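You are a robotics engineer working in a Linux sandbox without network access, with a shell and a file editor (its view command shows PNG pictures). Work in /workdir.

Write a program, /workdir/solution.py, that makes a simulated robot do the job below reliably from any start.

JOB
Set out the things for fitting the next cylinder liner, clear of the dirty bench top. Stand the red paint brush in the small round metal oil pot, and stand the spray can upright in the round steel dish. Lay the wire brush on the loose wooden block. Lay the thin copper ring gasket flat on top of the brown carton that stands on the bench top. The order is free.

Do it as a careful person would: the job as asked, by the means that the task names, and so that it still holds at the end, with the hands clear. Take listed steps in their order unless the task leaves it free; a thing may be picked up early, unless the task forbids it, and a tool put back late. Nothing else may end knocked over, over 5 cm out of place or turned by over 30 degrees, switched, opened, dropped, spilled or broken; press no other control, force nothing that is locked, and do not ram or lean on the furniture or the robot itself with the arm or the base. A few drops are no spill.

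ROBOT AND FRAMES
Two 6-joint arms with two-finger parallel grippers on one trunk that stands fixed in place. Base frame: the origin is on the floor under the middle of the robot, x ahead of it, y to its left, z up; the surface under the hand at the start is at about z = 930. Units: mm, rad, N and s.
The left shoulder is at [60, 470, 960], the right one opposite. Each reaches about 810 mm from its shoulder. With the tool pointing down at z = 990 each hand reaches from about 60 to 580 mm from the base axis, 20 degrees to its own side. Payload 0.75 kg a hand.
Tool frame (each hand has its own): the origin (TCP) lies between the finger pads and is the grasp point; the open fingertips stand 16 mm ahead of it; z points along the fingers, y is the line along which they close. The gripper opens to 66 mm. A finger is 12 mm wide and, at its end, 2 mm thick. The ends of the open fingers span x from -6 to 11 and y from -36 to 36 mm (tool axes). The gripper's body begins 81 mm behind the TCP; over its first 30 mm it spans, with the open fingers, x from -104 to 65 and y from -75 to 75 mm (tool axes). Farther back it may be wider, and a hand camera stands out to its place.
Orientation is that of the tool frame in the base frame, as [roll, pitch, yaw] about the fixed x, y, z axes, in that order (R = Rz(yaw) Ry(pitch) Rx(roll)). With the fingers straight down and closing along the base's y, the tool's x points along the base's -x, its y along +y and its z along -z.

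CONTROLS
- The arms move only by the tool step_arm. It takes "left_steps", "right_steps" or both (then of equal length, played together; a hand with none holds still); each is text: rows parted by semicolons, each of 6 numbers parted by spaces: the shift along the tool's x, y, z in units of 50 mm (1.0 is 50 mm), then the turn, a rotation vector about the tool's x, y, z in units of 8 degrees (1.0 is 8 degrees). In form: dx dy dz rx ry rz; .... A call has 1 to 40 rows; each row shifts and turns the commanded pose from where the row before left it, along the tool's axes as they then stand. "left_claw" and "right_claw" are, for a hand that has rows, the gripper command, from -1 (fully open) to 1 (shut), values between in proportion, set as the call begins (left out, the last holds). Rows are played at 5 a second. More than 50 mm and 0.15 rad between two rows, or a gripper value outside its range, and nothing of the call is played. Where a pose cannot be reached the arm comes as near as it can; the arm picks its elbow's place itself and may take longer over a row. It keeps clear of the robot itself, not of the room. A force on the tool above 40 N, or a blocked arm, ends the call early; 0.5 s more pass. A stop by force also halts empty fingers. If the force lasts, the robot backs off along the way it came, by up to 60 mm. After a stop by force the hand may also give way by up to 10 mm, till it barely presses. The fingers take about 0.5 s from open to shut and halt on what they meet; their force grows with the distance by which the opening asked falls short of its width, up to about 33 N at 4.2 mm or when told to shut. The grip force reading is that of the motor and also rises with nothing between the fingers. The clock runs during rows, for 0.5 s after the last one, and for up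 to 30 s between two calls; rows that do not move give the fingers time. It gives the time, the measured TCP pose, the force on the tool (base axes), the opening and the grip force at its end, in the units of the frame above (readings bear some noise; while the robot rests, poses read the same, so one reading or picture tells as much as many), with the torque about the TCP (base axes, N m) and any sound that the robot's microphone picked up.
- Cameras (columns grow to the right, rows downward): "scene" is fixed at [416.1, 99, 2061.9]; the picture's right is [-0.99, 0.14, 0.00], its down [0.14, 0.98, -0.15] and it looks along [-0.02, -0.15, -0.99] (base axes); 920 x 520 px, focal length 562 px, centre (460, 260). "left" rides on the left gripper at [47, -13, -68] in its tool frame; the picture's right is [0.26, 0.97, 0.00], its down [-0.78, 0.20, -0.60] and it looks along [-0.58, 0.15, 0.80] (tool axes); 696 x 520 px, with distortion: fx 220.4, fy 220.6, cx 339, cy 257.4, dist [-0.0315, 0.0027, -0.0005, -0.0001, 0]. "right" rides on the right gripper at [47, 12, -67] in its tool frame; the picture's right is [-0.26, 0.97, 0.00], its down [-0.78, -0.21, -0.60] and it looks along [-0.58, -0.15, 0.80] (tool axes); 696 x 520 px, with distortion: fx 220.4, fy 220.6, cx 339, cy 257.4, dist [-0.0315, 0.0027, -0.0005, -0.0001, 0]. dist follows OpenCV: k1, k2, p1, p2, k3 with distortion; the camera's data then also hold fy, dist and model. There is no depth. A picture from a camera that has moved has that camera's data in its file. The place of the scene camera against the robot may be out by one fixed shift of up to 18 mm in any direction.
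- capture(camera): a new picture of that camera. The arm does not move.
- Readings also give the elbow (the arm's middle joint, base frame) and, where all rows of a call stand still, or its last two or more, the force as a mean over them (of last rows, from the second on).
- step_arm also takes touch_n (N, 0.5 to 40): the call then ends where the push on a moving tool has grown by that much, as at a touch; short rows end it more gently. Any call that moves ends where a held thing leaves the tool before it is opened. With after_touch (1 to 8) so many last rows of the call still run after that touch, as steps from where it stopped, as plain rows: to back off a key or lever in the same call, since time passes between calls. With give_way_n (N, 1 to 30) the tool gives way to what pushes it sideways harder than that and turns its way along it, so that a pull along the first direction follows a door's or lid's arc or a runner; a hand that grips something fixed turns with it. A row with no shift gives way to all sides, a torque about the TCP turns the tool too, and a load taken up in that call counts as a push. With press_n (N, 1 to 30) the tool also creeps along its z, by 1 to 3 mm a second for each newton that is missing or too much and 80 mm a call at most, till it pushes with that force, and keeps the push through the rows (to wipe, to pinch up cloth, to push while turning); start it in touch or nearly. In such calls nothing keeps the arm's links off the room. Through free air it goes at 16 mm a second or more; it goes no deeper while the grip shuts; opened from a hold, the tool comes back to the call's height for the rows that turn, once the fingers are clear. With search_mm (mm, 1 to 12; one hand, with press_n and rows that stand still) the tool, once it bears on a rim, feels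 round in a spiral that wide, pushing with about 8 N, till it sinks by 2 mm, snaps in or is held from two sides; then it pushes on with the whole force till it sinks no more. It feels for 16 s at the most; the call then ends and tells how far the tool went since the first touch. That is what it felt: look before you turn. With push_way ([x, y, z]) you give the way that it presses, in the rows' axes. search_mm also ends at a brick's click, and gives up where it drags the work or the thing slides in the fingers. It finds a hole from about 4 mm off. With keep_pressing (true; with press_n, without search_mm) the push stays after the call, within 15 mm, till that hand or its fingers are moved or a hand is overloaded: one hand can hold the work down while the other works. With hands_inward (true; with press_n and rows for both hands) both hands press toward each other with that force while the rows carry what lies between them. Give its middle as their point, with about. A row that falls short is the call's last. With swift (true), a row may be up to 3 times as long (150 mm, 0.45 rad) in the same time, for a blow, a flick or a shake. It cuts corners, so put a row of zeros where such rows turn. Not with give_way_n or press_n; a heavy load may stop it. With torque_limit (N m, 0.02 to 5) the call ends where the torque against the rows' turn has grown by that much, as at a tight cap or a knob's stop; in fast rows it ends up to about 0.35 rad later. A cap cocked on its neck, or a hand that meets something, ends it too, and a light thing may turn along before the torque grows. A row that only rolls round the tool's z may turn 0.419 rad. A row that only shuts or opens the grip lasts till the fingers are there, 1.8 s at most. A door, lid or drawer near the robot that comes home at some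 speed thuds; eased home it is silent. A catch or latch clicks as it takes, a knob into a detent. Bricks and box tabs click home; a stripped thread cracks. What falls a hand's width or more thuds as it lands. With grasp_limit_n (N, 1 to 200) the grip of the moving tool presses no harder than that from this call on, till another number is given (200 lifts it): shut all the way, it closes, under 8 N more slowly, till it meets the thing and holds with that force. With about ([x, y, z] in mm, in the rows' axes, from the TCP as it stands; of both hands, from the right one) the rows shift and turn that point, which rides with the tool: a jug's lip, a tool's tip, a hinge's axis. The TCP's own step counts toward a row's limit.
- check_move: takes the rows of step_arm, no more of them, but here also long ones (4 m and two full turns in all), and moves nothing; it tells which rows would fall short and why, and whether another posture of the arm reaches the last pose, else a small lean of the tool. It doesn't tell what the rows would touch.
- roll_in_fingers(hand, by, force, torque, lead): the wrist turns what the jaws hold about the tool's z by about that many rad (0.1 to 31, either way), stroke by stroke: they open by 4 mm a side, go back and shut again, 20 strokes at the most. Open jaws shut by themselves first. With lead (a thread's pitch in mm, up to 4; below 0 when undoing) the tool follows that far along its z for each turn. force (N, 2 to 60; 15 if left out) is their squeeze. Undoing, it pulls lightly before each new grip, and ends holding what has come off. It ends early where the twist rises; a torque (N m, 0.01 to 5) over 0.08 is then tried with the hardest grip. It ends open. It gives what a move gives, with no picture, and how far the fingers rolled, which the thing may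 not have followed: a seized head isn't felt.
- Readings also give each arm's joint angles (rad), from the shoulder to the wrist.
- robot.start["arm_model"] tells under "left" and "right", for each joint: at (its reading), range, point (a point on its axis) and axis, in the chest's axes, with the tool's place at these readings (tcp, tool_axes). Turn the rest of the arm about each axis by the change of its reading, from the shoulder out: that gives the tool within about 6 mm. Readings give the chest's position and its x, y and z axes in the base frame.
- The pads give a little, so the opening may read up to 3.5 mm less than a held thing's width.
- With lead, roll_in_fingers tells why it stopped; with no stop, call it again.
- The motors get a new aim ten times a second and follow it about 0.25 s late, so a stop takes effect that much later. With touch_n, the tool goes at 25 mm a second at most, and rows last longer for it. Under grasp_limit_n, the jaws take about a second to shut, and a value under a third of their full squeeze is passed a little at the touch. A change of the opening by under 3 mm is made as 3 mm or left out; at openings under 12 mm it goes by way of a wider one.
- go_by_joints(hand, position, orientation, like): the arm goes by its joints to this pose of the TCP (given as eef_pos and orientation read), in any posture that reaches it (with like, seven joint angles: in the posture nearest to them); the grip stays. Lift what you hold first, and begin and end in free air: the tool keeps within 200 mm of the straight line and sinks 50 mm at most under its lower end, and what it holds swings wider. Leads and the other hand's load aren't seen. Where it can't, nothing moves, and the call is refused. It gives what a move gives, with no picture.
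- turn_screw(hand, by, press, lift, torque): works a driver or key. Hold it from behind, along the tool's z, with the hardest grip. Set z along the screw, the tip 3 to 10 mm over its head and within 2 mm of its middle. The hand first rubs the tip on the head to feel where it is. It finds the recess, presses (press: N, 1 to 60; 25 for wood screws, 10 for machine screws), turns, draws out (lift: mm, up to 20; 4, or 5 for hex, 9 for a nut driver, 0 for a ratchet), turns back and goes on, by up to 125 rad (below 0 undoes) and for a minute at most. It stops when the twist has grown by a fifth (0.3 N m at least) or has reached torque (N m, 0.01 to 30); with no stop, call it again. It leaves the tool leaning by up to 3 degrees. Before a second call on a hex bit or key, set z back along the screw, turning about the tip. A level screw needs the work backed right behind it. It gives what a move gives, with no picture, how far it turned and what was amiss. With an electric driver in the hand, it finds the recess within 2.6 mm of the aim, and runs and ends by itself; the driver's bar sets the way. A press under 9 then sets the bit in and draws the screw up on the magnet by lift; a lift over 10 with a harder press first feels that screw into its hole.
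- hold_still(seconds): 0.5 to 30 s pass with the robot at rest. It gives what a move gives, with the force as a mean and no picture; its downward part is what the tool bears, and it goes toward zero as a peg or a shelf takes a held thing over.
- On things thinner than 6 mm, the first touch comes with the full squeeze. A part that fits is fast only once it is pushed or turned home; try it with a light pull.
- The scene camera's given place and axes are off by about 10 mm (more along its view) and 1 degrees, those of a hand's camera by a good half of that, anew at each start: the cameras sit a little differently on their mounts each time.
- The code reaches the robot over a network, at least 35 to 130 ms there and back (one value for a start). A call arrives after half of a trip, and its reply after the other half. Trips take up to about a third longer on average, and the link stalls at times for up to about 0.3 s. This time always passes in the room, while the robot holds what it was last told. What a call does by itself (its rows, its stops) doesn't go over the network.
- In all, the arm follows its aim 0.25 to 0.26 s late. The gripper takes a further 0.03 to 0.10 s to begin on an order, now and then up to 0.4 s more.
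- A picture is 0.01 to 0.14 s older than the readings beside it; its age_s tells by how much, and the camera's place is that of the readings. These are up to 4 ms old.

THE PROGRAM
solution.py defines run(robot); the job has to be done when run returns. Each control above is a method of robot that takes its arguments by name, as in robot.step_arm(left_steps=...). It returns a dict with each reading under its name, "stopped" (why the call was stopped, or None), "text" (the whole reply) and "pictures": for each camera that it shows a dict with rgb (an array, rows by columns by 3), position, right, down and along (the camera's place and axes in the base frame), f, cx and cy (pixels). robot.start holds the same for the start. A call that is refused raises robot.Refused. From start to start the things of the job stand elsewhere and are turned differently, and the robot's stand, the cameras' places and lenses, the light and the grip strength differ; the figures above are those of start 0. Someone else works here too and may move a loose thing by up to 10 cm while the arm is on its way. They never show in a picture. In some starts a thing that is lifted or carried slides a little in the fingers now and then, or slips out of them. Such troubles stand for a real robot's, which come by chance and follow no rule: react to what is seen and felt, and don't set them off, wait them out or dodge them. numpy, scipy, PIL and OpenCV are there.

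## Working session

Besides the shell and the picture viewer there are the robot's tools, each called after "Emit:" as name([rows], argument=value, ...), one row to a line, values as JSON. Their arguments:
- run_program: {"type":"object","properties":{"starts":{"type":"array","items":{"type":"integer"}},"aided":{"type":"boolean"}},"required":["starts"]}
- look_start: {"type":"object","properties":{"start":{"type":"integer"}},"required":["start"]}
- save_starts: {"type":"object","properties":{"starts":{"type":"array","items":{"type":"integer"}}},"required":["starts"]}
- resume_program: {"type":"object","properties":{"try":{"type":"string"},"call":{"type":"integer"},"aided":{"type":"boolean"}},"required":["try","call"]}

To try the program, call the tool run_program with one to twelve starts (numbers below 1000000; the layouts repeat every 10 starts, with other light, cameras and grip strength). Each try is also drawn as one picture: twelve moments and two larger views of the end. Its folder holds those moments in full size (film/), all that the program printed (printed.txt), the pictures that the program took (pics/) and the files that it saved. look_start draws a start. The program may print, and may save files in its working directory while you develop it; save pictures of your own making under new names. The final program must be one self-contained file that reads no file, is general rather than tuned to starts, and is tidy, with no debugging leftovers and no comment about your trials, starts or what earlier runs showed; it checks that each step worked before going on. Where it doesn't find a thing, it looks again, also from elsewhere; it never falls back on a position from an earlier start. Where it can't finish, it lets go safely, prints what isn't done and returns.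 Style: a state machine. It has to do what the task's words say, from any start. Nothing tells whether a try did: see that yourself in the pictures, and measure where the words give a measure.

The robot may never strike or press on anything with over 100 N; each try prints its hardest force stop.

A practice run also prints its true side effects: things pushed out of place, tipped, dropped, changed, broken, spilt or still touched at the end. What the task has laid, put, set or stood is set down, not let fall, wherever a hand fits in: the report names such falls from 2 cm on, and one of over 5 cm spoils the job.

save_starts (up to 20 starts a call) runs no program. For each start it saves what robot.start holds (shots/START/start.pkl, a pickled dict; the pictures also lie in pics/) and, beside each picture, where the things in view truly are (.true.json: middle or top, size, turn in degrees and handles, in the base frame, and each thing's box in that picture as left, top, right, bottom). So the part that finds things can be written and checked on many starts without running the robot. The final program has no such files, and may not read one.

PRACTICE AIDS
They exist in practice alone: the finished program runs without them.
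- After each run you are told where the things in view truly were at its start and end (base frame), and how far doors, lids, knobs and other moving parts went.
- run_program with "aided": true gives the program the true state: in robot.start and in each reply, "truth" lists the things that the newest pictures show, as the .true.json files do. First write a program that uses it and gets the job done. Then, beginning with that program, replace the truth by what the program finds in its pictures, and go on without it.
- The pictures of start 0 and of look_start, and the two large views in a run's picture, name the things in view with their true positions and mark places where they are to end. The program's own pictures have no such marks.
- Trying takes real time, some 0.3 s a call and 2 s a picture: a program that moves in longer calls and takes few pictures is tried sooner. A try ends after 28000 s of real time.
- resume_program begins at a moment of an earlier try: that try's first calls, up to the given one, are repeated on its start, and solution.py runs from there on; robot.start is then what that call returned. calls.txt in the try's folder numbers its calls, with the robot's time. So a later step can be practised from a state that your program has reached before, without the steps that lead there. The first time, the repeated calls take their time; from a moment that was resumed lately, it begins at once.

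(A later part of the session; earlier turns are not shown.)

```bash
cd /workdir && cat src/50_sight.py src/30_calibration.py
```

```text
# --------------------------------------------------------------------------
# Sight: finding the things in the pictures
# --------------------------------------------------------------------------

class Sight:
    """Takes pictures and keeps the world's poses up to date."""

    FLAT, FREE = np.array([6, 6, 0, 0, 0, 0.06]), np.array([8, 8, 0, 0.12, 0.12, 0.08])
    GONE, SEEN, SURE = -0.06, 0.03, 0.11    # merits that refute a pose, that bear it out, and that rule out a mishap
    TOP = Grid((180, -700), (820, 700), 8.0)

    def __init__(self, robot, arms, calibration, world):
        self.robot, self.arms, self.calibration, self.world = robot, arms, calibration, world
        self.tints = collections.defaultdict(list)
        self.random = np.random.default_rng(0)

    def capture(self, arm=None):
        """A new view from an arm's camera, or from the scene camera."""
        camera = arm.side if arm else "scene"
        view = View(self.robot.capture(camera=camera)["pictures"][camera])
        if arm:
            return view.at(arm.camera_pose(arm.read_joints(), arm.offsets, arm.mount))
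        return view.at(self.calibration.scene_pose())

    def picture(self, arm=None, view=None):
        view = view or self.capture(arm)
        robot = Cover(view)
        for each in self.arms:
            fingers = apply(each.pose, finger_points(each.opening))
            for finger in np.split(fingers, 2):
                robot.hide(finger)
            if each is not arm:
                robot.hide_balls(*each.balls(each.joints))
        bench = on_plane(self.TOP.points[self.TOP.points[..., 0] > 330][None], BENCH)
        pixels = view.project(bench)
        bare = robot.with_things(self.world.poses).shows(bench, pixels)
        if bare.sum() > 300 or not self.tints[arm]:
            self.tints[arm].append(np.median(np.log(sample(view.rgb, pixels)[bare] + 12.0), 0))
        return Picture(view, np.median(self.tints[arm], 0).astype(np.float32), robot)

    def single_out(self, thing, pictures):
        """Let the other things hide what lies behind them."""
        others = {other: pose for other, pose in self.world.poses.items() if other is not thing}
        for picture in pictures:
            picture.cover = picture.robot.with_things(others)

    @staticmethod
    def merit(thing, pictures, poses, scale):
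        """How well each pose explains the pictures; what is hidden counts for nothing."""
        total = 0.0
        for picture in pictures:
            found, in_sight = picture.edge_score(LOOKS[thing], poses, scale)
            total += found - LOOKS[thing].doubt * in_sight + 0.2 * picture.colour_score(LOOKS[thing], poses)
        return total

    def refine(self, thing, pictures, pose, frame, spread):
        """The merit and the pose that a search from coarse to fine finds near a pose, by moves of a frame.

        With no spread in height, the thing keeps resting on the same level."""
        def moved(trials):
            poses = frame @ from_vector(trials * spread) @ inverse(frame) @ pose
            if not spread[2]:
                poses[:, 2, 3] += thing.lowest(pose) - thing.lowest(poses)
            return poses

        mean, covariance, weights = np.zeros(6), np.eye(6), np.linspace(1, 0.2, 14)
        for scale in np.geomspace(6, 0.7, 2 + 2 * np.count_nonzero(spread)):
            trials = np.r_[[mean], self.random.multivariate_normal(mean, covariance, 120)]
            merits = self.merit(thing, pictures, moved(trials), scale)
            best = trials[np.argsort(0.002 * (trials ** 2).sum(1) - merits)[:len(weights)]]
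            previous, mean = mean, np.average(best, 0, weights)
            gaps = best - 0.4 * previous - 0.6 * mean
            covariance = 0.8 * (gaps.T * weights) @ gaps / weights.sum() + 0.1 * covariance
        poses = moved(mean[None])
        return self.merit(thing, pictures, poses, 1)[0], poses[0]

    def strewn(self, thing, pictures, attitude, places):
        """The poses over these places whose colours fit best, of a thing that rests in some attitude."""
        look, upright = LOOKS[thing], attitude[2, 2] > 0.999
        support = functools.partial(self.world.support, thing if upright else None)
        outline = apply(attitude, thing.hull)
        anchor = apply(attitude, look.spots[0, :3])[0] * (look.period > 0)
        resting = shift(-anchor[0], -anchor[1], -thing.lowest(attitude)) @ attitude
        if look.period:
            heights = support(places) + anchor[2] + resting[2, 3]
            places = places[np.max([picture.near(np.c_[places, heights], int(look.spots[0, 3]))
                                    for picture in pictures], 0)]
        span = look.period if upright else 2 * np.pi
        poses, scores = [], []
        for angle in np.linspace(0, span, int(span * np.abs(outline[:, :2]).max() / 12) + 1, endpoint=False):
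            batch = np.tile(turn_z(angle) @ resting, (len(places), 1, 1))
            batch[:, :2, 3] += places
            batch[:, 2, 3] += support(batch[:, :2, 3])
            score = sum(picture.colour_score(look, batch) for picture in pictures)
            best = np.argsort(-score)[:200 if span else 2500]
            poses.append(batch[best])
            scores.append(score[best])
        return np.concatenate(poses)[np.argsort(-np.concatenate(scores))[:2500]]

    def best_of(self, thing, pictures, poses, spread, count):
        """Refine a few unlike poses of those that fit best; gives the best merit and pose."""
        results = [(-np.inf, None)]
        if len(poses):
            poses = poses[np.argsort(-self.merit(thing, pictures, poses, 6))]
        while len(poses) and len(results) <= count:
            middle = apply(poses[0], thing.hull).mean(0)
            results.append(self.refine(thing, pictures, poses[0], shift(*middle), spread))
            marks = apply(poses, LOOKS[thing].edges[::12, :3])
            poses = poses[np.linalg.norm(marks - marks[0], axis=-1).max(1) > 25]
        return max(results, key=lambda result: result[0])

    def potted(self):
        """The poses in which the paint brush can stand in the pot."""
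        return np.array([in_pot(self.world, side, 31 - 56 * np.tan(lean), lean) @ turn_x(face) @ BRUSH_FOOT
                         for side in np.radians(range(0, 360, 12)) for lean in np.radians([4, 15, 28, 40, 50])
                         for face in np.radians([0, 45, 90, 135])])

    def find(self, thing, pictures, reach=np.inf):
        """The merit and the likeliest pose of a thing within some reach of where it was."""
        self.single_out(thing, pictures)
        look, last = LOOKS[thing], self.world.poses.get(thing)
        places = self.TOP.points[self.TOP.points[..., 0] > self.world.edge]
        flat = self.FLAT * [1, 1, 1, 1, 1, look.period and 100 / np.abs(thing.hull[:, :2]).max()]
        results = []

        def consider(poses, spread, count, bonus):
            merit, pose = self.best_of(thing, pictures, poses, spread, count)
            results.append((merit + bonus, merit, pose))

        if last is not None:
            places = places[np.linalg.norm(places - last[:2, 3], axis=1) < reach]
            consider(last[None], *((flat, 1, 0.06) if last[2, 2] > 0.99999 else (self.FREE / 2, 1, -0.02)))
            unmoved = self.merit(thing, pictures, last[None], 1)[0]
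            results.append((unmoved + results[0][0] - results[0][1] + 0.015, unmoved, last))
        strewn = self.strewn(thing, pictures, np.eye(4), places)
        raised = strewn[:, 2, 3] > BENCH + 1
        consider(strewn[~raised], flat, 3, 0.0)
        consider(strewn[raised], flat, 2, -0.06 if last is None or last[2, 3] < BENCH + 10 else 0.0)
        if thing is PAINT_BRUSH and POT in self.world.poses:
            consider(self.potted(), self.FREE / 2, 2, -0.02)
        if last is not None and reach == np.inf and max(result[0] for result in results) < self.SURE:
            places = places[np.linalg.norm(places - last[:2, 3], axis=1) < 400]
            for roll, pitch in np.radians(look.mishaps):
                consider(self.strewn(thing, pictures, turn_y(pitch) @ turn_x(roll), places), self.FREE, 1, -0.08)
        return max(results, key=lambda result: result[0])[1:]

    def spot(self, thing, pictures, reach=np.inf):
        """Note where a thing is, if it is seen; tells whether it is."""
        merit, pose = self.find(thing, pictures, reach)
        if merit > self.SEEN:
            self.world.poses[thing] = pose
        return merit > self.SEEN

    def locate(self, thing, pictures, reach=np.inf):
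        """Whether a thing is seen, or is at least hidden where it was."""
        if self.spot(thing, pictures, reach):
            return True
        return thing in self.world.poses and self.merit(thing, pictures, self.world.poses[thing][None], 2)[0] > self.GONE

    def watch(self, thing, arm):
        """Look at a thing from the scene and from a hand till it lies still; gives how far it has moved.

        That is infinite if the thing is gone."""
        first = self.world.poses[thing]
        for _ in range(6):
            before = self.world.poses[thing]
            if not self.locate(thing, [self.picture(), self.picture(arm)], 170):
                return np.inf
            if thing.moved(before, self.world.poses[thing]) < 5:
                break
            arm.rest(4)
        return thing.moved(first, self.world.poses[thing])

    def in_hand(self, thing, arm, grip, spread):
        """The pose of a held thing in the tool frame, or None if it is not there."""
        pictures = [self.picture(), self.picture(arm)]
        self.single_out(thing, pictures)
        expected = self.merit(thing, pictures, (arm.pose @ grip)[None], 1)[0]
        merit, pose = max((self.refine(thing, pictures, arm.pose @ grip, arm.pose, wide * np.array(spread))
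                           for wide in (1, 2.5)), key=lambda result: result[0])
        if merit < self.GONE:
            return None
        return inverse(arm.pose) @ pose if merit > expected + 0.03 else grip

    def survey(self):
        """Look over the whole bench with the scene camera; gives the things that it does not show."""
        picture = self.picture()
        self.calibration.draw_chart(picture.view)
        self.world.edge = self.front_edge(picture)
        missing = [thing for thing in THINGS if not self.locate(thing, [picture])]
        self.world.clutter = self.clutter(picture)
        return missing

    def front_edge(self, picture):
        """Coming from the back, the first long straight step from the bench's light into the dark."""
        grid = Grid((140, -420), (440, 420), 1.5)
        pixels = grid.pixels(picture.view, BENCH)
        steps = np.gradient(cv2.blur(sample(picture.light, pixels), (3, 15)), axis=1)
        steps[~picture.robot.shows(on_plane(grid.points, BENCH), pixels)] = 0
        strength = np.median(cv2.dilate(steps, np.ones((1, 5), np.uint8)), 0)
        last = np.flatnonzero(strength > 0.5 * strength.max())[-1]
        near = np.s_[max(last - 8, 0):last + 1]
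        return np.average(grid.points[0, near, 0], weights=np.maximum(steps[:, near].mean(0), 1e-6) ** 2)

    def clutter(self, picture):
        """The view, and how many pixels each of its pixels is from any outline that no known thing explains."""
        smooth = cv2.medianBlur(picture.light, 3)
        slope = np.hypot(cv2.Scharr(smooth, -1, 1, 0), cv2.Scharr(smooth, -1, 0, 1)) / 32
        known = picture.robot.with_things({})
        for thing, pose in self.world.poses.items():
            known.hide(apply(pose, thing.hull))
        front = self.world.edge
        known.hide(on_plane([(x, y) for x in (front, front - 500) for y in (-1200, 1200)], BENCH))
        unknown = cv2.dilate(known.heights, np.ones((11, 11), np.uint8)) == 0
        outlines = (((slope > 0.12) | (smooth < -1.3)) & unknown).astype(np.uint8)
        _, labels, statistics, _ = cv2.connectedComponentsWithStats(outlines)
        large = outlines * (statistics[labels, cv2.CC_STAT_AREA] > 30)
        return picture.view, cv2.distanceTransform(1 - large, cv2.DIST_L2, 3)


# --------------------------------------------------------------------------
# Calibration: the specks of the bench top tie the hand cameras to the scene camera
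# --------------------------------------------------------------------------

class Calibration:
    """Estimates the scene camera's pose and each arm's joint offsets and camera mount."""

    SCENE_SPREAD = np.array([12, 12, 15, 0.02, 0.02, 0.02])
    ARM_SPREAD = np.array([0.02, 0.015, 0.015, 0.03, 0.03, 0.04, 6, 6, 6, 0.008, 0.008, 0.008])
    WIDE, NARROW = np.array([25, 25, 15, 0.06, 0.06, 0.06]), np.array([5, 5, 5, 0.015, 0.015, 0.015])

    def __init__(self, robot, arms):
        self.arms, self.given = arms, View(robot.start["pictures"]["scene"]).pose
        self.spread = np.r_[self.SCENE_SPREAD, np.tile(self.ARM_SPREAD, len(arms))]
        self.values = np.zeros(len(self.spread))
        self.sightings = []
        self.grid = Grid((120, -800), (960, 800), 1.5)
        self.chart_view = self.chart = None

    def scene_pose(self, values=None):
        values = self.values if values is None else values
        return self.given @ from_vector(values[:6])

    def draw_chart(self, view):
        """Take a scene picture as the chart of the bench's specks."""
        self.chart_view = view.at(self.scene_pose())
        self.chart = self.specks(self.chart_view, 0.6)[0]

    def specks(self, view, blur):
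        """The bench's fine dark marks as seen from above, and where they can be made out."""
        pixels = self.grid.pixels(view, BENCH)
        grey = np.log(view.rgb.astype(np.float32).mean(2) + 8)
        down, across = np.gradient(pixels, axis=0), np.gradient(pixels, axis=1)
        area = np.abs(down[..., 0] * across[..., 1] - down[..., 1] * across[..., 0])
        detail = area / (np.sqrt((down ** 2).sum(-1) + (across ** 2).sum(-1)) + 1e-6)
        near = np.clip((np.sqrt(area) - 1.5) / 2, 0, 1)
        flat = ((1 - near) * sample(grey, pixels, cv2.INTER_CUBIC)
                + near * sample(cv2.GaussianBlur(grey, (0, 0), 1.5), pixels))
        flat = cv2.GaussianBlur(flat, (0, 0), blur)
        ground = cv2.medianBlur(np.clip((flat - 2) * 70, 0, 255).astype(np.uint8), 9) / np.float32(70) + 2
        slope = np.hypot(cv2.Sobel(ground, -1, 1, 0), cv2.Sobel(ground, -1, 0, 1)) / 8
        unfit = (slope > 0.05) | (ground < np.log(34)) | ~view.holds(pixels, 3) | (detail < 0.2)
        fit = cv2.dilate(unfit.astype(np.uint8), np.ones((7, 7), np.uint8)) == 0
        marks = np.clip(flat - cv2.GaussianBlur(ground, (0, 0), 0.7), -0.15, 0.05)
        return (marks * fit).astype(np.float32), fit

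    def match(self, view, half, reach, stride):
        """For patches of a hand picture: their place on the bench, that on the chart, and a score."""
        marks, fit = self.specks(view, 1.0)
        size, border = 2 * half + 1, reach + half
        chart = cv2.copyMakeBorder(self.chart, border, border, border, border, cv2.BORDER_CONSTANT)
        energy = cv2.boxFilter(chart * chart, -1, (size, size), normalize=False) + 5e-5 * size * size
        cover = cv2.boxFilter(fit.astype(np.float32), -1, (size, size))
        span = np.arange(-half, half + 1)
        found = []
        for row, column in itertools.product(range(half, marks.shape[0] - half, stride),
                                             range(half, marks.shape[1] - half, stride)):
            if cover[row, column] < 0.6:
                continue
            patch = marks[row - half:row + half + 1, column - half:column + half + 1]
            patch = patch - patch.mean()
            weight = patch * patch + 1e-12
            window = np.s_[row:row + 2 * border + 1, column:column + 2 * border + 1]
            score = cv2.matchTemplate(chart[window], patch, cv2.TM_CCORR)
            score /= np.sqrt(energy[window][half:-half, half:-half] * weight.sum())
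            _, best, _, (x, y) = cv2.minMaxLoc(score)
            if best > 0.33 and 0 < x < 2 * reach and 0 < y < 2 * reach:
                here = self.grid.place(column + weight.sum(0) @ span / weight.sum(),
                                       row + weight.sum(1) @ span / weight.sum())
                move = np.array([x + vertex(*score[y, x - 1:x + 2]), y + vertex(*score[y - 1:y + 2, x])])
                found.append(np.r_[here, here + (move - reach) * self.grid.cell, best])
        return np.array(found).reshape(-1, 5)

    @staticmethod
    def agreeing(view, found, spread, tolerance):
        """The matches that one small move of the camera explains."""
        rays = on_plane(found[:, :2], BENCH) - view.position
        moves = np.concatenate([np.tile(np.eye(3), (len(rays), 1, 1)),
                                np.stack([np.cross(axis, rays) for axis in np.eye(3)], -1)], -1)
        moves = (moves[:, :2] - rays[:, :2, None] / rays[:, 2:, None] * moves[:, 2:]) * spread
        slant = np.linalg.norm(rays, axis=1) / -rays[:, 2]
        allowed = tolerance * np.maximum(1, slant / 1.6) ** 1.5
        moves, gaps = moves / allowed[:, None, None], (found[:, 2:4] - found[:, :2]) / allowed[:, None]
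        odds = found[:, 4] ** 4
        picks = np.random.default_rng(0).choice(len(found), (1500, 3), p=odds / odds.sum())
        a, b = 3 * moves[picks].reshape(-1, 6, 6), 3 * gaps[picks].reshape(-1, 6, 1)
        trials = np.linalg.solve(a.transpose(0, 2, 1) @ a + np.eye(6), a.transpose(0, 2, 1) @ b)[..., 0]
        misses = ((np.einsum("mij,nj->nmi", moves, trials) - gaps) ** 2).sum(-1)
        support = np.clip(1 - misses, 0, 1) @ found[:, 4] - 0.1 * (trials ** 2).sum(1)
        return found[misses[support.argmax()] < 1]

    def register(self, view, rough):
        """Pixels of a hand picture and the scene pixels of the same specks, or None."""
        spread = self.WIDE if rough else self.NARROW
        passes = [(20, 60 if rough else 20, 12, 5.0), (16, 8, 10, 2.5), (12, 4, 10, 1.5)]
        start = view.pose
        for half, reach, stride, tolerance in passes:
            found = self.match(view, half, reach, stride)
            if len(found) >= 12:
                found = self.agreeing(view, found, spread, tolerance)
            if len(found) < 12:
                return None
            pixels, places = view.project(on_plane(found[:, :2], BENCH)), on_plane(found[:, 2:4], BENCH)
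            noise = self.noise(view, places)

            def misfit(x):
                return np.r_[((view.at(start @ from_vector(x * spread)).project(places) - pixels) / noise).ravel(), x]

            guess = to_vector(inverse(start) @ view.pose) / spread
            view = view.at(start @ from_vector(least_squares(misfit, guess, loss="soft_l1").x * spread))
        if len(found) < 30 or np.median(found[:, 4]) < 0.5:
            return None
        chosen = np.linspace(0, len(found) - 1, 30).astype(int)
        return pixels[chosen], self.chart_view.project(places[chosen]), noise[chosen]

    @staticmethod
    def noise(view, places):
        """The expected error of a match in pixels."""
        return np.hypot(0.7, 0.7 * view.focal[0] / np.linalg.norm(places - view.position, axis=1))[:, None]

    def count(self, arm):
        return sum(sighting[0] is arm for sighting in self.sightings)

    def add(self, arm, view):
        """Use a picture that the resting arm has just taken; tells whether it was of use."""
        pairs = self.register(view, self.count(arm) < 2)
        if pairs is None:
            return False
        self.sightings.append((arm, arm.read_joints(), view) + pairs)
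        self.adjust()
        return True

    def adjust(self):
        def misfit(scaled):
            values = scaled * self.spread
            scene = self.chart_view.at(self.scene_pose(values))
            rows = [scaled]
            for arm, joints, view, pixels, scene_pixels, noise in self.sightings:
                own = values[6:].reshape(-1, 12)[self.arms.index(arm)]
                seen = view.at(arm.camera_pose(joints, own[:6], own[6:])).project(scene.hit(scene_pixels, BENCH))
                rows.append(((seen - pixels) / (2 * noise)).ravel())
            return np.concatenate(rows)

        def softened(squares):
            """Pixel misses count less as they grow; the priors stay quadratic."""
            root = np.sqrt(1 + squares)
            loss = np.stack([2 * (root - 1), 1 / root, -0.5 / root ** 3])
            priors = len(self.spread)
            loss[:, :priors] = squares[:priors], np.ones(priors), np.zeros(priors)
            return loss

        self.values = least_squares(misfit, self.values / self.spread, loss=softened, ftol=1e-4).x * self.spread
        for arm, own in zip(self.arms, self.values[6:].reshape(-1, 12)):
            arm.offsets, arm.mount = own[:6], own[6:]
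        self.draw_chart(self.chart_view)
```

```bash
cd /workdir && cat src/60_errands.py
```

```text
# --------------------------------------------------------------------------
# Errands: the ways to grip each thing and to set it down
# --------------------------------------------------------------------------

PAD = shift(3, 0, 2)
BOTH_WAYS = (0.0, np.pi)


def grip_at(point, heading, tilt, roll=0.0):
    """The tool pose that has the middle of its pads at a point."""
    return tool_pose(point, heading, tilt, roll) @ inverse(PAD)


def kept_above(height, tool):
    """The tool pose, raised where its fingers would reach below a height."""
    return shift(z=max(height - apply(tool, finger_points(0))[:, 2].min(), 0)) @ tool


def likest(options, tool):
    """Of pairs of cost and tool pose, the pose that is nearest to another."""
    return min((pose for _, pose in options), key=lambda pose: apart(pose, tool))


@dataclass
class Plan:
    """One of an errand's grasps or goals, and the path that leads to the place before it."""

    cost: float = np.inf
    arm: Arm = None
    tool: np.ndarray = None
    path: np.ndarray = None


class Errand:
    """Grip a thing, carry it and set it down. Grasps and goals are tool poses, each with a cost."""

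    thing = target = None
    tries, needed = 6, True         # how often it is begun, and whether the job is undone without it
    opening = parting = Arm.OPEN    # of the fingers on their way in, and on their way out
    widths = None                   # the openings at which the fingers hold the thing
    hold = axis = None              # the point that they centre, and the thing's axis that they set straight
    play = None                     # how a lifted thing may shift and turn in them
    standoff = 70.0                 # how far behind the grasp the hand stops to look
    rises = (15, 30, 45, 60, 90)    # of the load above its goal
    halts = (10,)                   # the heights above it at which the hand is set right on its way down
    level = True                    # whether the load goes straight to its goal
    press = 2.0                     # how far the hand is sent on once the load has landed
    weight = 0.0                    # of the load, in N
    brushes = ()                    # what the load may touch on its way

    def __init__(self, world):
        self.world = world

    @property
    def pose(self):
        return self.world.poses[self.thing]

    def grasps(self):
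        raise NotImplementedError

    def goals(self, tool, grip):
        raise NotImplementedError

    def poised(self, goal, grip, height):
        """The tool pose at some height on the way down to a goal."""
        return shift(z=height) @ goal

    def holds(self, arm):
        return not self.widths or self.widths[0] <= arm.opening <= self.widths[1]

    def seated(self, grip):
        """The thing's pose in the tool frame once the fingers have shut on it."""
        if self.hold is None:
            return grip
        hold, axis = apply(grip, self.hold)[0], grip[:3, self.axis]
        straightened = from_vector(np.r_[hold * [1, 0, 1], np.cross(axis, unit(axis * [1, 0, 1]))])
        return straightened @ shift(*-hold) @ grip

    def way_in(self, arm, tool):
        return arm.line(arm.solve(tool @ shift(z=-self.standoff)), tool)

    def plan_grasp(self, arms):
        """The cheapest grasp from which the thing can also be set down."""
        options = []
        for arm, (cost, tool) in itertools.product(arms, self.grasps()):
            if arm.slack(arm.solve(tool)) > 0:
                near = (self.thing, BENCH) + self.brushes
                options.append((cost + self.world.strain(arm, self.way_in(arm, tool), self.opening, near), arm, tool))
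        best = Plan()
        for cost, arm, tool in sorted(options, key=lambda option: option[0]):
            if cost >= best.cost:
                break
            way = self.way_in(arm, tool)
            cost += self.plan_carry(arm, way[-1], inverse(tool) @ self.pose, limit=best.cost - cost).cost
            if cost < best.cost:
                extra, path = self.world.reach(arm, way[0], self.opening)
                if cost + extra < best.cost:
                    best = Plan(cost + extra, arm, tool, path)
        return best

    def plan_carry(self, arm, joints, grip, goals=None, limit=np.inf):
        """The cheapest goal for the thing as it lies in the fingers."""
        world, tool, load = self.world, arm.forward(joints), (self.thing, grip)
        near, width = (self.thing, self.target, BENCH), np.mean(self.widths or self.opening)
        options = [(cost + world.strain(arm, self.way_in(arm, goal), self.parting, near), goal)
                   for cost, goal in goals or self.goals(tool, grip) if arm.slack(arm.solve(goal)) > 0]
        best = Plan(limit)
        for cost, goal in sorted(options, key=lambda option: option[0]):
            climb = self.thing.lowest(goal @ grip) - self.thing.lowest(tool @ grip)
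            for rise in self.rises:
                total = cost + (rise - self.rises[0]) / 10
                if total >= best.cost:
                    break
                lifted, poised = shift(z=max(climb + rise, 0)) @ tool, self.poised(goal, grip, rise)
                lift, lower = arm.line(joints, lifted), arm.line(arm.solve(poised), goal)
                total += world.strain(arm, lift, width, near + self.brushes) + world.strain(arm, lower, width, near, load)
                if total >= best.cost:
                    continue
                if self.level:
                    stops = between(lifted @ grip, poised @ grip, np.linspace(0.2, 1, 5)) @ inverse(grip)
                    way = arm.line(lift[-1], *stops)
                    total += world.strain(arm, way, width, self.brushes, load)
                else:
                    extra, way = world.route(arm, lift[-1], lower[0], width, load)
                    total += extra
                total += 0.5 * np.abs(lower[0] - joints).max()
                if total < best.cost:
                    best = Plan(total, arm, goal, np.r_[lift, way])
        return best if best.arm else Plan()


class StandCan(Errand):
    """The can is too wide for the fingers, so they take its collar from the side, below the button."""

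    thing, target, widths, standoff, rises, weight = CAN, DISH, (28.0, 46.0), 80.0, (42, 57, 72), 3.0
    hold, axis, play, halts = (0, 0, 184.0), 2, (2, 0.5, 2, 0.01, 0.05, 0.01), (38, 10)

    def grasps(self):
        return [(3 * abs(tilt - 1.1) + (roll > 0), self.pose @ grip_at(self.hold, heading, tilt, roll))
                for heading in np.radians(range(0, 360, 15)) for tilt in (0.7, 0.9, 1.1, 1.3) for roll in BOTH_WAYS]

    def goals(self, tool, grip):
        floor = shift(*self.world.poses[DISH][:3, 3] + FLOORS[DISH] * UP)
        return [(0.0, floor @ turn_z(angle) @ inverse(grip)) for angle in np.radians(range(0, 360, 15))]


class RightCan(StandCan):
    """A can that has fallen over is raised by its collar about its base."""

    target, tries, rises, halts, weight, brushes = None, 3, (6,), (6,), 1.5, (BENCH, DISH)

    def goals(self, tool, grip):
        x, y = (tool @ grip)[:2, 3]
        return [(np.hypot(*aside) / 20, shift(x + aside[0], y + aside[1], BENCH) @ turn_z(angle) @ inverse(grip))
                for aside in np.r_[[(0, 0)], circle(60, 6)] for angle in np.radians(range(0, 360, 30))]


class StandPaintBrush(Errand):
    """The brush is turned bristles down and pressed, nearly upright, against the pot's wall."""

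    thing, target, widths, level, rises, opening, parting = PAINT_BRUSH, POT, (8.0, 28.0), False, (78,), 44.0, 40.0
    hold, axis, play, halts = (-35.0, 0, 6.5), 0, (3, 0.5, 2, 0.02, 0.05, 0.02), (73, 14)
    FOOT, LEAN = 25.5, np.radians(4)

    def grasps(self):
        handle, floor = self.pose @ shift(*self.hold), self.thing.lowest(self.pose)
        return [(3 * abs(tilt - 0.3), kept_above(floor + 0.5, handle @ turn_x(face) @ grip_at((0, 0, 0), 0, tilt, roll)))
                for tilt in np.radians(range(-15, 46, 15)) for roll in BOTH_WAYS for face in BOTH_WAYS]

    def goals(self, tool, grip):
        return [(0.0, in_pot(self.world, side, self.FOOT, self.LEAN) @ turn_x(face) @ BRUSH_FOOT @ inverse(grip))
                for side in np.radians(range(0, 360, 15)) for face in BOTH_WAYS]

    def poised(self, goal, grip, height):
        outward = unit(-(goal @ grip)[:2, 0])
        return shift(*outward * np.interp(height, (-2, 14, 78), (5, -6, -16)), height) @ goal


class StraightenPaintBrush(StandPaintBrush):
    """A brush that has sunk over in the pot is taken up and set again."""

    tries, needed = 2, False


class LayWireBrush(Errand):
    """The brush is held across its head, where it balances, and laid along the block as it lay."""

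    thing, target, weight = WIRE_BRUSH, BLOCK, 1.3
    hold, axis, play = (30.0, 0, 20.0), 0, (3, 0.5, 3, 0.02, 0.05, 0.02)

    def __init__(self, world):
        super().__init__(world)
        self.roll = turn_x(np.pi / 2 * np.round(np.arctan2(*self.pose[2, 1:3]) / (np.pi / 2)))
        width = np.ptp(apply(self.roll, self.thing.hull)[:, 1])
        self.widths, self.opening, self.parting = (width - 12, width + 6), width + 20, width + 10

    def grasps(self):
        (x, y, _), (_, _, back) = apply(self.pose, [self.hold, (self.hold[0], 0, 33)])
        heading, floor = bearing(self.pose[:, 0]), self.thing.lowest(self.pose)
        return [(2 * abs(tilt), kept_above(floor + 2, grip_at((x, y, back - 2), heading, tilt, roll)))
                for tilt in np.radians(range(-60, 61, 15)) for roll in BOTH_WAYS]

    def goals(self, tool, grip):
        lying = shift(-15, -apply(self.roll, self.hold)[0, 1], BLOCK.height - self.thing.lowest(self.roll)) @ self.roll
        return [(abs(aside) / 3, self.world.poses[BLOCK] @ turn_z(way) @ shift(y=aside) @ lying @ inverse(grip))
                for way in BOTH_WAYS for aside in (0, -4, 4)]


class DrawRingOut(Errand):
    """The ring is too thin to lift off the bench, so it is first slid part way over the edge."""

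    thing, widths, opening, parting, rises, press = RING, (4.0, 14.0), 30.0, 30.0, (4,), 0.0
    halts, brushes = (), (BENCH, CARTON, BLOCK)
    BAND, OVERHANG = 91.0, 42.0

    def grasps(self):
        options = []
        for side in np.radians(range(0, 360, 20)):
            x, y, z = apply(self.pose, [self.BAND * np.cos(side), self.BAND * np.sin(side), 0])[0]
            outward = bearing([x, y] - self.pose[:2, 3])
            if z < BENCH + 4 and x > self.world.edge + 2:
                options += [(4 * abs(wrap(outward - np.pi)) + 3 * abs(tilt),
                             kept_above(BENCH - 2, grip_at((x, y, BENCH), outward + np.pi / 2, tilt, roll)))
                            for tilt in np.radians(range(-40, 41, 20)) for roll in BOTH_WAYS]
        return options

    def goals(self, tool, grip):
        x, y, _ = (tool @ grip)[:3, 3]
        return [(abs(aside) / 10, shift(self.world.edge + 96 - self.OVERHANG - x, aside) @ tool)
                for aside in (0, -30, 30, -70, 70)]


class LayRing(Errand):
    """The overhanging band is pinched by its faces; the fingers stay beside the carton as they lay it."""

    thing, target, widths, opening, parting = RING, CARTON, (-1.0, 5.0), 36.0, 52.0
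    standoff, rises, press, play = 45.0, (30, 45), 0.0, (2, 1, 2, 0.05, 0.05, 0.02)
    HOLD, PITCH = 97.5, np.radians(4)

    def grasps(self):
        middle = shift(*self.pose[:2, 3], BENCH + 1)
        return [(3 * abs(heading), middle @ turn_z(heading) @ grip_at((-self.HOLD, 0, 0), 0, np.pi / 2, roll))
                for heading in np.radians(range(-30, 31, 10)) for roll in (np.pi / 2, -np.pi / 2)]

    def seated(self, grip):
        return shift(y=-grip[1, 3]) @ grip

    def goals(self, tool, grip):
        roll = np.pi / 2 * np.sign(tool[2, 1])
        return [(6 * abs(askew), self.world.poses[CARTON] @ turn_z(side + askew)
                 @ grip_at((-95 / np.cos(askew) - 19, 0, CARTON.height + 12), 0, np.pi / 2 - self.PITCH, roll))
                for side in np.radians(range(0, 360, 90)) for askew in np.radians(range(-30, 31, 10))]


class CentreRing(Errand):
    """From beside the carton, the fingertips push the ring's overhanging rim in till it is nearly flush."""

    thing, target, tries, needed, opening, parting = RING, CARTON, 3, False, 20.0, 20.0
    standoff, rises, halts, press, brushes = 45.0, (0,), (), 0.0, (CARTON,)
    GAP = 3.0

    def __init__(self, world):
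        super().__init__(world)
        sides = world.poses[CARTON] @ turn_z(np.radians([0, 90, 180, 270]))
        self.side = min(sides, key=lambda side: (inverse(side) @ self.pose)[0, 3])

    def reach(self, tool):
        """How far inward the fingertips stand, in the frame of the side."""
        return apply(inverse(self.side) @ tool, finger_points(self.opening)[[0, 4]])[:, 0].max()

    def grasps(self):
        x, y, _ = (inverse(self.side) @ self.pose)[:3, 3]
        tools = [(2 * abs(tilt - 0.15) + 2 * abs(lean),
                  self.side @ shift(0, y, CARTON.height - 7) @ turn_x(lean) @ tool_pose((0, 0, 0), 0, tilt, roll) @ shift(z=-16))
                 for tilt in (-0.3, -0.1, 0.15, 0.4) for lean in (0, -0.25, 0.25) for roll in BOTH_WAYS]
        return [(cost, shift(*(x - 106 - self.reach(tool)) * self.side[:3, 0]) @ tool) for cost, tool in tools]

    def goals(self, tool, grip):
        return [(0.0, shift(*(-95 - self.GAP - self.reach(tool)) * self.side[:3, 0]) @ tool)]


def next_for_can(world, pose, dish):
    if pose[2, 2] < 0.9:
        return RightCan
    return StandCan if np.linalg.norm((pose - dish)[:2, 3]) > 40 else None


def next_for_wire_brush(world, pose, block):
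    aside = apply(inverse(block) @ pose, LayWireBrush.hold)[0]
    return LayWireBrush if WIRE_BRUSH.lowest(pose) < BENCH + 25 or abs(aside[0]) > 95 or abs(aside[1]) > 20 else None


def next_for_ring(world, pose, carton):
    if RING.lowest(pose) > BENCH + 55:
        return CentreRing if np.abs((inverse(carton) @ pose)[:2, 3]).max() > 9 else None
    return LayRing if pose[2, 2] > 0.99 and world.edge + 96 - pose[0, 3] > 30 else DrawRingOut


def next_for_paint_brush(world, pose, pot):
    foot = (pose @ inverse(BRUSH_FOOT) - pot)[:3, 3]
    if np.hypot(*foot[:2]) > 44 or foot[2] > 40 or pose[2, 0] > -0.4:
        return StandPaintBrush
    return StraightenPaintBrush if pose[2, 0] > -0.85 else None


JOB = [(CAN, DISH, next_for_can), (WIRE_BRUSH, BLOCK, next_for_wire_brush),
       (RING, CARTON, next_for_ring), (PAINT_BRUSH, POT, next_for_paint_brush)]
```

```bash
cd /workdir && cat src/80_machine.py; cat dev/mk.sh; cat dev/harness.py dev/trace.py
```

```text
# --------------------------------------------------------------------------
# The state machine
# --------------------------------------------------------------------------

class State(enum.Enum):
    (SURVEY, CALIBRATE, SEARCH, CHOOSE, APPROACH, GRASP, CARRY, SET_DOWN, RELEASE,
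     RECOVER, PUT_BACK, FINISH, END) = range(13)


class Machine:
    """Each state is the method of its name, which gives the next state. A setback leads to RECOVER."""

    FAST, STEADY, SLOW, CREEP = 36.0, 18.0, 9.0, 3.0    # mm a row
    PATIENCE = 20                                       # setbacks after which no more is begun
    # Reach from the shoulder, height over the bench, and the hand's heading, tilt and roll in degrees.
    STANCES = [(340, 250, 0, 0, 0), (370, 165, 0, 0, 80), (390, 155, 0, 0, -80),
               (440, 160, 35, 45, 0), (450, 165, -35, 45, 0), (420, 155, 0, 0, 0)]
    LOOKOUT = (420, 270, 0, 45, 0)

    def __init__(self, robot):
        self.robot = robot
        self.arms = [Arm(robot, "left"), Arm(robot, "right")]
        self.world, self.calibration = World(), Calibration(robot, self.arms)
        self.sight = Sight(robot, self.arms, self.calibration, self.world)
        self.tries, self.missing = collections.Counter(), list(THINGS)
        self.errand = self.plan = self.arm = None
        self.source = self.grip = None      # the load's pose before it was taken, and in the tool frame

    def run(self, state=State.SURVEY):
        while state is not State.END:
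            try:
                state = getattr(self, state.name.lower())()
            except (Setback, self.robot.Refused) as setback:
                print(f"Setback in {state.name}: {setback}")
                self.tries[State.RECOVER] += 1
                state = State.RECOVER if self.tries[State.RECOVER] < self.PATIENCE + 10 else State.FINISH

    # ---- moves and checks that the states share

    def move(self, pose, pace):
        path = self.arm.line(self.arm.goal, pose)
        if self.arm.slack(path) < -0.05:
            raise Setback(f"the {self.arm.side} hand cannot get there")
        self.arm.follow(path, pace)

    def park(self, arm):
        """Bring an empty hand out of the scene camera's way."""
        parked = arm.drawn_in(1.15 * arm.outward)
        if np.abs(arm.goal - parked).max() > 0.05:
            path = self.world.reach(arm, parked, arm.opening)[1] if self.world.clutter else None
            if path is None:
                path = arm.swing(arm.goal, arm.goal + 2 * arm.LEAN_BACK, arm.drawn_in(arm.goal[0]), parked)
            arm.trims[:] = 0
            arm.follow(path, self.FAST, opening=max(arm.opening, 30))
        if not arm.synchronised:
            arm.synchronise()

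    def visit(self, arm, stance, swings):
        """Take up a stance at the freest of some inward swings, if any is free."""
        reach, height, *angles = stance
        pose = tool_pose((reach, 0, BENCH + height - arm.shoulder[2]), *np.radians(angles))
        ends = [arm.solve(shift(*arm.shoulder) @ turn_z(-swing * arm.outward) @ pose) for swing in swings]
        _, path = min((self.world.reach(arm, end, arm.OPEN, margin=35) for end in ends),
                      key=lambda way: round(way[0], 0))
        if path is not None:
            arm.follow(path, self.FAST, opening=arm.OPEN)
            arm.rest()
        return path is not None

    def uncalibrated(self):
        return [arm for arm in self.arms if self.calibration.count(arm) < 4]

    def errands(self):
        """The next errand for each thing that is not yet in its place."""
        poses = self.world.poses
        kinds = [next_for(self.world, poses[thing], poses[target]) for thing, target, next_for in JOB
                 if thing not in self.missing and target not in self.missing]
        return [kind(self.world) for kind in kinds if kind]

    def holding(self):
        """Whether the load is still in the fingers; notes how it lies there now."""
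        errand, arm = self.errand, self.arm
        grip = self.grip if errand.holds(arm) else None
        if grip is not None and errand.play:
            grip = self.sight.in_hand(errand.thing, arm, grip, errand.play)
        self.grip, self.world.poses[errand.thing] = grip, self.source if grip is None else arm.pose @ grip
        return grip is not None

    def check_hold(self):
        if not self.holding():
            raise Setback(f"the {self.errand.thing.name} has slipped out")

    def withdraw(self):
        """Draw the hand back along its fingers, as far as the arm has room."""
        errand, arm = self.errand, self.arm
        for distance in errand.standoff * np.array([1, 0.6, 0.3]):
            path = arm.line(arm.goal, arm.forward(arm.goal) @ shift(z=-distance))
            centres, radii = arm.balls(path)
            rooms = (self.world.distance(centres) - radii).min(1)
            if arm.slack(path) > -0.05 and rooms.min() > min(rooms[0], 0) - 3:
                return arm.follow(path, self.SLOW)

    # ---- the states

    def survey(self):
        self.errand = None
        for arm in self.arms:
            self.park(arm)
        self.missing = self.sight.survey()
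        if any(self.tries[arm] < 3 for arm in self.uncalibrated()):
            return State.CALIBRATE
        return State.SEARCH if self.missing and self.tries[State.SEARCH] < 4 else State.CHOOSE

    def calibrate(self):
        arm = min(self.uncalibrated(), key=self.tries.__getitem__)
        swings = np.roll([0.5, 0.7, 0.3, 0.9, 1.1, 0.1, -0.1], -2 * self.tries[arm])
        self.tries[arm] += 1
        for stance in self.STANCES:
            if self.visit(arm, stance, swings):
                self.calibration.add(arm, self.sight.capture(arm))
        return State.SURVEY

    def search(self):
        """Look for what is missing with the hands' cameras, from several sides."""
        self.tries[State.SEARCH] += 1
        for arm in self.arms:
            for swing in (0.0, 0.5, 1.0):
                if self.missing and self.visit(arm, self.LOOKOUT, [swing]):
                    pictures = [self.sight.picture(), self.sight.picture(arm)]
                    self.missing = [thing for thing in self.missing if not self.sight.spot(thing, pictures)]
            self.park(arm)
        return State.CHOOSE

    def choose(self):
        arms = [arm for arm in self.arms if self.calibration.count(arm) > 1]
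        for errand in self.errands():
            if self.tries[type(errand)] < errand.tries and self.tries[State.RECOVER] < self.PATIENCE:
                self.plan = errand.plan_grasp(arms)
                if self.plan.arm:
                    self.tries[type(errand)] += 1
                    self.errand, self.arm = errand, self.plan.arm
                    return State.APPROACH
        return State.FINISH

    def approach(self):
        errand, arm = self.errand, self.arm
        arm.trims[:] = 0
        arm.follow(self.plan.path, self.FAST, opening=errand.opening)
        return State.GRASP if self.sight.watch(errand.thing, arm) < 12 else State.SURVEY

    def grasp(self):
        errand, arm = self.errand, self.arm
        tool = likest(errand.grasps(), self.plan.tool)
        self.move(tool @ shift(z=-22), self.SLOW)
        arm.settle()
        if self.sight.watch(errand.thing, arm) > 7:
            self.withdraw()
            return State.SURVEY
        self.move(likest(errand.grasps(), tool), 2 * self.CREEP)
        arm.settle(tries=2)
        if errand.widths:
            arm.rest(3, opening=0)
            if not errand.holds(arm):
                raise Setback(f"the fingers missed the {errand.thing.name}")
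        self.source, self.grip = errand.pose, errand.seated(inverse(arm.pose) @ errand.pose)
        self.tries[State.CARRY] = 0
        return State.CARRY

    def carry(self):
        errand, arm = self.errand, self.arm
        self.tries[State.CARRY] += 1
        if self.tries[State.CARRY] > 4:
            return State.PUT_BACK
        if errand.target and self.sight.watch(errand.target, arm) == np.inf:
            return State.PUT_BACK
        self.plan, planned = errand.plan_carry(arm, arm.goal, self.grip), self.grip
        if not self.plan.arm:
            return State.PUT_BACK
        arm.burden = errand.weight
        arm.follow(self.plan.path, self.SLOW if errand.level else self.STEADY)
        self.check_hold()
        moved = self.sight.watch(errand.target, arm) if errand.target and errand.widths else 0
        return State.SET_DOWN if max(moved, apart(planned, self.grip, 100)) < 15 else State.CARRY

    def set_down(self):
        errand, arm = self.errand, self.arm
        goal = likest(errand.goals(arm.pose, self.grip), self.plan.tool)
        for height in errand.halts:
            self.move(errand.poised(goal, self.grip, height), self.SLOW)
            arm.settle(2.0, tries=3)
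        if errand.halts:
            self.check_hold()
        try:
            self.move(errand.poised(goal, self.grip, -errand.press), self.CREEP)
        except Setback:
            if apart(arm.pose, goal, 0) > 8:
                raise
        self.world.poses[errand.thing] = goal @ self.grip
        return State.RELEASE

    def release(self):
        self.grip, self.arm.burden = None, 0.0
        self.arm.rest(3, opening=self.errand.parting)
        self.withdraw()
        return State.SURVEY

    def recover(self):
        """Go on with a load that is still held; otherwise get the hand clear and look at everything anew."""
        if self.grip is not None and self.errand.widths and self.holding():
            return State.CARRY
        if self.errand:
            errand, self.grip, self.arm.burden = self.errand, None, 0.0
            with contextlib.suppress(Setback):
                self.arm.rest(3, opening=errand.opening)
                self.withdraw()
        return State.SURVEY

    def put_back(self):
        """Set the load down where it was taken from, or else on what lies under it."""
        errand, arm = self.errand, self.arm
        plan = errand.plan_carry(arm, arm.goal, self.grip, [(0.0, self.source @ inverse(self.grip))])
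        if plan.arm and self.tries[State.CARRY] < 7:
            arm.follow(plan.path, self.SLOW)
        tool = arm.forward(arm.goal)
        with contextlib.suppress(Setback):
            fall = errand.thing.lowest(tool @ self.grip) - errand.thing.lowest(self.source)
            self.move(shift(z=-fall) @ tool, self.CREEP)
        self.world.poses[errand.thing] = arm.pose @ self.grip
        return State.RELEASE

    def finish(self):
        undone = {errand.thing for errand in self.errands() if errand.needed}
        for thing, target, _ in JOB:
            if thing in self.missing or target in self.missing:
                print(f"Not done: the {thing.name} or the {target.name} was not found.")
            elif thing in undone:
                print(f"Not done: the {thing.name} is not in its place at the {target.name}.")
        return State.END


def run(robot):
    Machine(robot).run()
#!/bin/bash
# usage: mk.sh [extra dev files]  -> builds solution.py from src + harness + extras + trace
cd /workdir; cat src/*.py dev/harness.py $(for f in "$@"; do echo dev/$f; done) dev/trace.py > solution.py; python3 -c "import solution"


# ---- development harness (not part of the final program)
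import pickle as _pickle, sys as _sys, traceback as _tb, time as _time
np.set_printoptions(precision=2, suppress=True, linewidth=220)
class _Recorder:
    def __init__(s, robot):
        s._r = robot; s.Refused = robot.Refused; s.start = robot.start; s.log = [('start', {}, s._slim(robot.start))]; s.known = {}
        s._note(robot.start)
    def _slim(s, r):
        e = {k: v for k, v in r.items() if k not in ('pictures', 'text')}
        e['pictures'] = {c: dict(p) for c, p in r.get('pictures', {}).items()}
        return e
    def _note(s, r):
        for t in r.get('truth', []) or []: s.known[t['name']] = t
    def __getattr__(s, name):
        def call(**k):
            try: r = getattr(s._r, name)(**k)
            except s.Refused as e:
                s.log.append((name, k, {'refused': str(e)})); raise
            e = s._slim(r); e['mark'] = s.__dict__.get('mark'); s.log.append((name, k, e)); s._note(r); return r
        return call
_OUT = []
def say(*a):
    _OUT.append(' '.join(str(x) for x in a))
def _wrap(main):
    def run(robot):
        rec = _Recorder(robot); t0 = _time.process_time()
        try: main(rec)
        except Exception:
            say(_tb.format_exc()); print(_tb.format_exc()[-1200:])
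        finally:
            say('cpu', _time.process_time() - t0)
            _pickle.dump(rec.log, open('log.pkl', 'wb')); open('notes.txt', 'w').write('\n'.join(_OUT) + '\n')
    return run

import io as _io, os as _os, json as _json, glob as _glob, types as _types
_SNAPS={}; _BIG={}
_NAMES={'paint brush':PAINT_BRUSH,'oil pot':POT,'spray can':CAN,'steel parts dish':DISH,'wire brush':WIRE_BRUSH,'wooden block':BLOCK,'copper gasket':RING,'liner seals box':CARTON}
_TNAME={v:k for k,v in _NAMES.items()}
class _P(_pickle.Pickler):
    def persistent_id(s,o):
        if isinstance(o,_Recorder): return ('robot',)
        if isinstance(o,Thing): return ('thing',o.name)
        if isinstance(o,State): return ('state',o.name)
        if isinstance(o,type) and globals().get(o.__name__) is o and o.__module__==__name__: return ('class',o.__name__)
        if isinstance(o,np.ndarray) and o.size>100000:
            _BIG[id(o)]=o; return ('big',id(o))
class _U(_pickle.Unpickler):
    def persistent_load(s,k):
        if k[0]=='robot': return s.robot
        if k[0]=='big': return s.big[k[1]]
        if k[0]=='class': return globals()[k[1]]
        if k[0]=='state': return State[k[1]]
        return [t for t in list(globals().values()) if isinstance(t,Thing) and t.name==k[1]][0]
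def _snap(m,name):
    b=_io.BytesIO(); _P(b).dump(m); _SNAPS[len(m.robot.log)-1+m.robot.base]=(name,b.getvalue(),dict(m.robot.known))
def _desc(robot,th,P):
    c=apply(P,[0,0,(199 if th is CAN else th.height)/2])[0]; s='%s %s yaw %d tilt %d'%(th.name,c.round().astype(int).tolist(),np.degrees(bearing(P[:,0])),np.degrees(np.arccos(min(P[2,2],1))))
    t=robot.known.get(_TNAME[th])
    if t: s+='  ERR %s true yaw %s tilt %s z %s'%((c-t['centre']).round().astype(int).tolist(),t['yaw'],t['tilt'],t['foot_top_z'])
    return s
def _trace():
    def wrap_state(name):
        f=getattr(Machine,name)
        def g(self):
            say('==',name,len(self.robot.log)-1+self.robot.base,type(self.errand).__name__,self.arm.side if self.arm else '')
            self.robot.mark=(name,type(self.errand).__name__); _snap(self,name); t=_time.process_time()
            try:
                r=f(self)
                if name in('choose','carry') and self.plan: say('    plan cost %.1f'%self.plan.cost,'cpu %.1f'%(_time.process_time()-t))
                return r
            except Setback as e:
                say('!! SETBACK',name,e); raise
        setattr(Machine,name,g)
    for s in State:
        if hasattr(Machine,s.name.lower()): wrap_state(s.name.lower())
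    play=Arm.play
    def p(a,stops,**k):
        try: return play(a,stops,**k)
        finally:
            P=a.pose; T=a.forward(stops[-1]); a.robot.log[-1][2]['model']=dict(side=a.side,pose=P,goal=np.array(stops[-1]),aim=a.solve(a.aim),read=a.read_joints(),trend=a.trend.copy(),trim=a.trims.copy(),burden=a.burden,offsets=a.offsets.copy(),rows=len(stops))
            say('  ',len(a.robot.log)-1+a.robot.base,a.side[0],len(stops),'t',a.reading['time_s'],P[:3,3].round(1),'err',(P[:3,3]-T[:3,3]).round(1),np.degrees(to_vector(P@inverse(T))[3:]).round(1),'F',a.read('wrist_force'),'w',a.opening,a.read('grasp_force'),a.reading.get('stopped') or '',a.reading.get('sound',''))
    Arm.play=p
    find=Sight.find
    def f(s,thing,pictures,reach=np.inf):
        last=s.world.poses.get(thing); m,P=find(s,thing,pictures,reach)
        s.robot.log[-1][2].setdefault('finds',[]).append(dict(thing=thing.name,merit=m,pose=P,last=last,poses={t.name:p for t,p in s.world.poses.items()},edge=s.world.edge,scene=s.calibration.scene_pose()))
        if P is None: say('    find',thing.name,'nothing')
        elif len(pictures)>1 or last is None or thing.moved(last,P)>3 or m<0.1: say('    find m %.2f'%m,'moved %.0f'%(thing.moved(last,P) if last is not None else -1),_desc(s.robot,thing,P))
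        return m,P
    Sight.find=f
    in_hand=Sight.in_hand
    def h(s,thing,arm,grip,spread):
        g=in_hand(s,thing,arm,grip,spread); s.robot.log[-1][2]['in_hand']=dict(thing=thing.name,before=grip,after=g,tool=arm.pose,poses={t.name:p for t,p in s.world.poses.items()})
        say('    in_hand expected',_desc(s.robot,thing,arm.pose@grip))
        if g is None: say('    in_hand GONE')
        elif g is not grip: say('    in_hand seen    ',_desc(s.robot,thing,arm.pose@g))
        return g
    Sight.in_hand=h
    add=Calibration.add
    def a(s,arm,view):
        r=add(s,arm,view)
        if not r: say('    sighting failed')
        return r
    Calibration.add=a
_trace()
def main(robot):
    robot.base=0
    if 'arm_model' not in robot.start or robot.start['time_s']>0:
        cfg=_json.load(open('/workdir/dev/resume.json')); snaps,big=_pickle.load(open(_glob.glob('/workdir/runs/'+cfg['run']+'*')[0]+'/snaps.pkl','rb'))
        name,data,known=snaps[cfg['call']]; u=_U(_io.BytesIO(data)); u.robot=robot; u.big=big; m=u.load(); robot.known.update(known); robot.base=cfg['call']
        go=(lambda: experiment(m)) if 'experiment' in globals() else (lambda: m.run(State[name.upper()]))
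    else:
        m=Machine(robot); go=m.run
    try: go()
    finally:
        _pickle.dump(dict(scene=m.calibration.scene_pose(),arms={a.side:(a.offsets,a.mount,a.lens) for a in m.arms}),open('cal.pkl','wb'))
        if _SNAPS: _pickle.dump((_SNAPS,_BIG),open('snaps.pkl','wb'))
run=_wrap(main)
```

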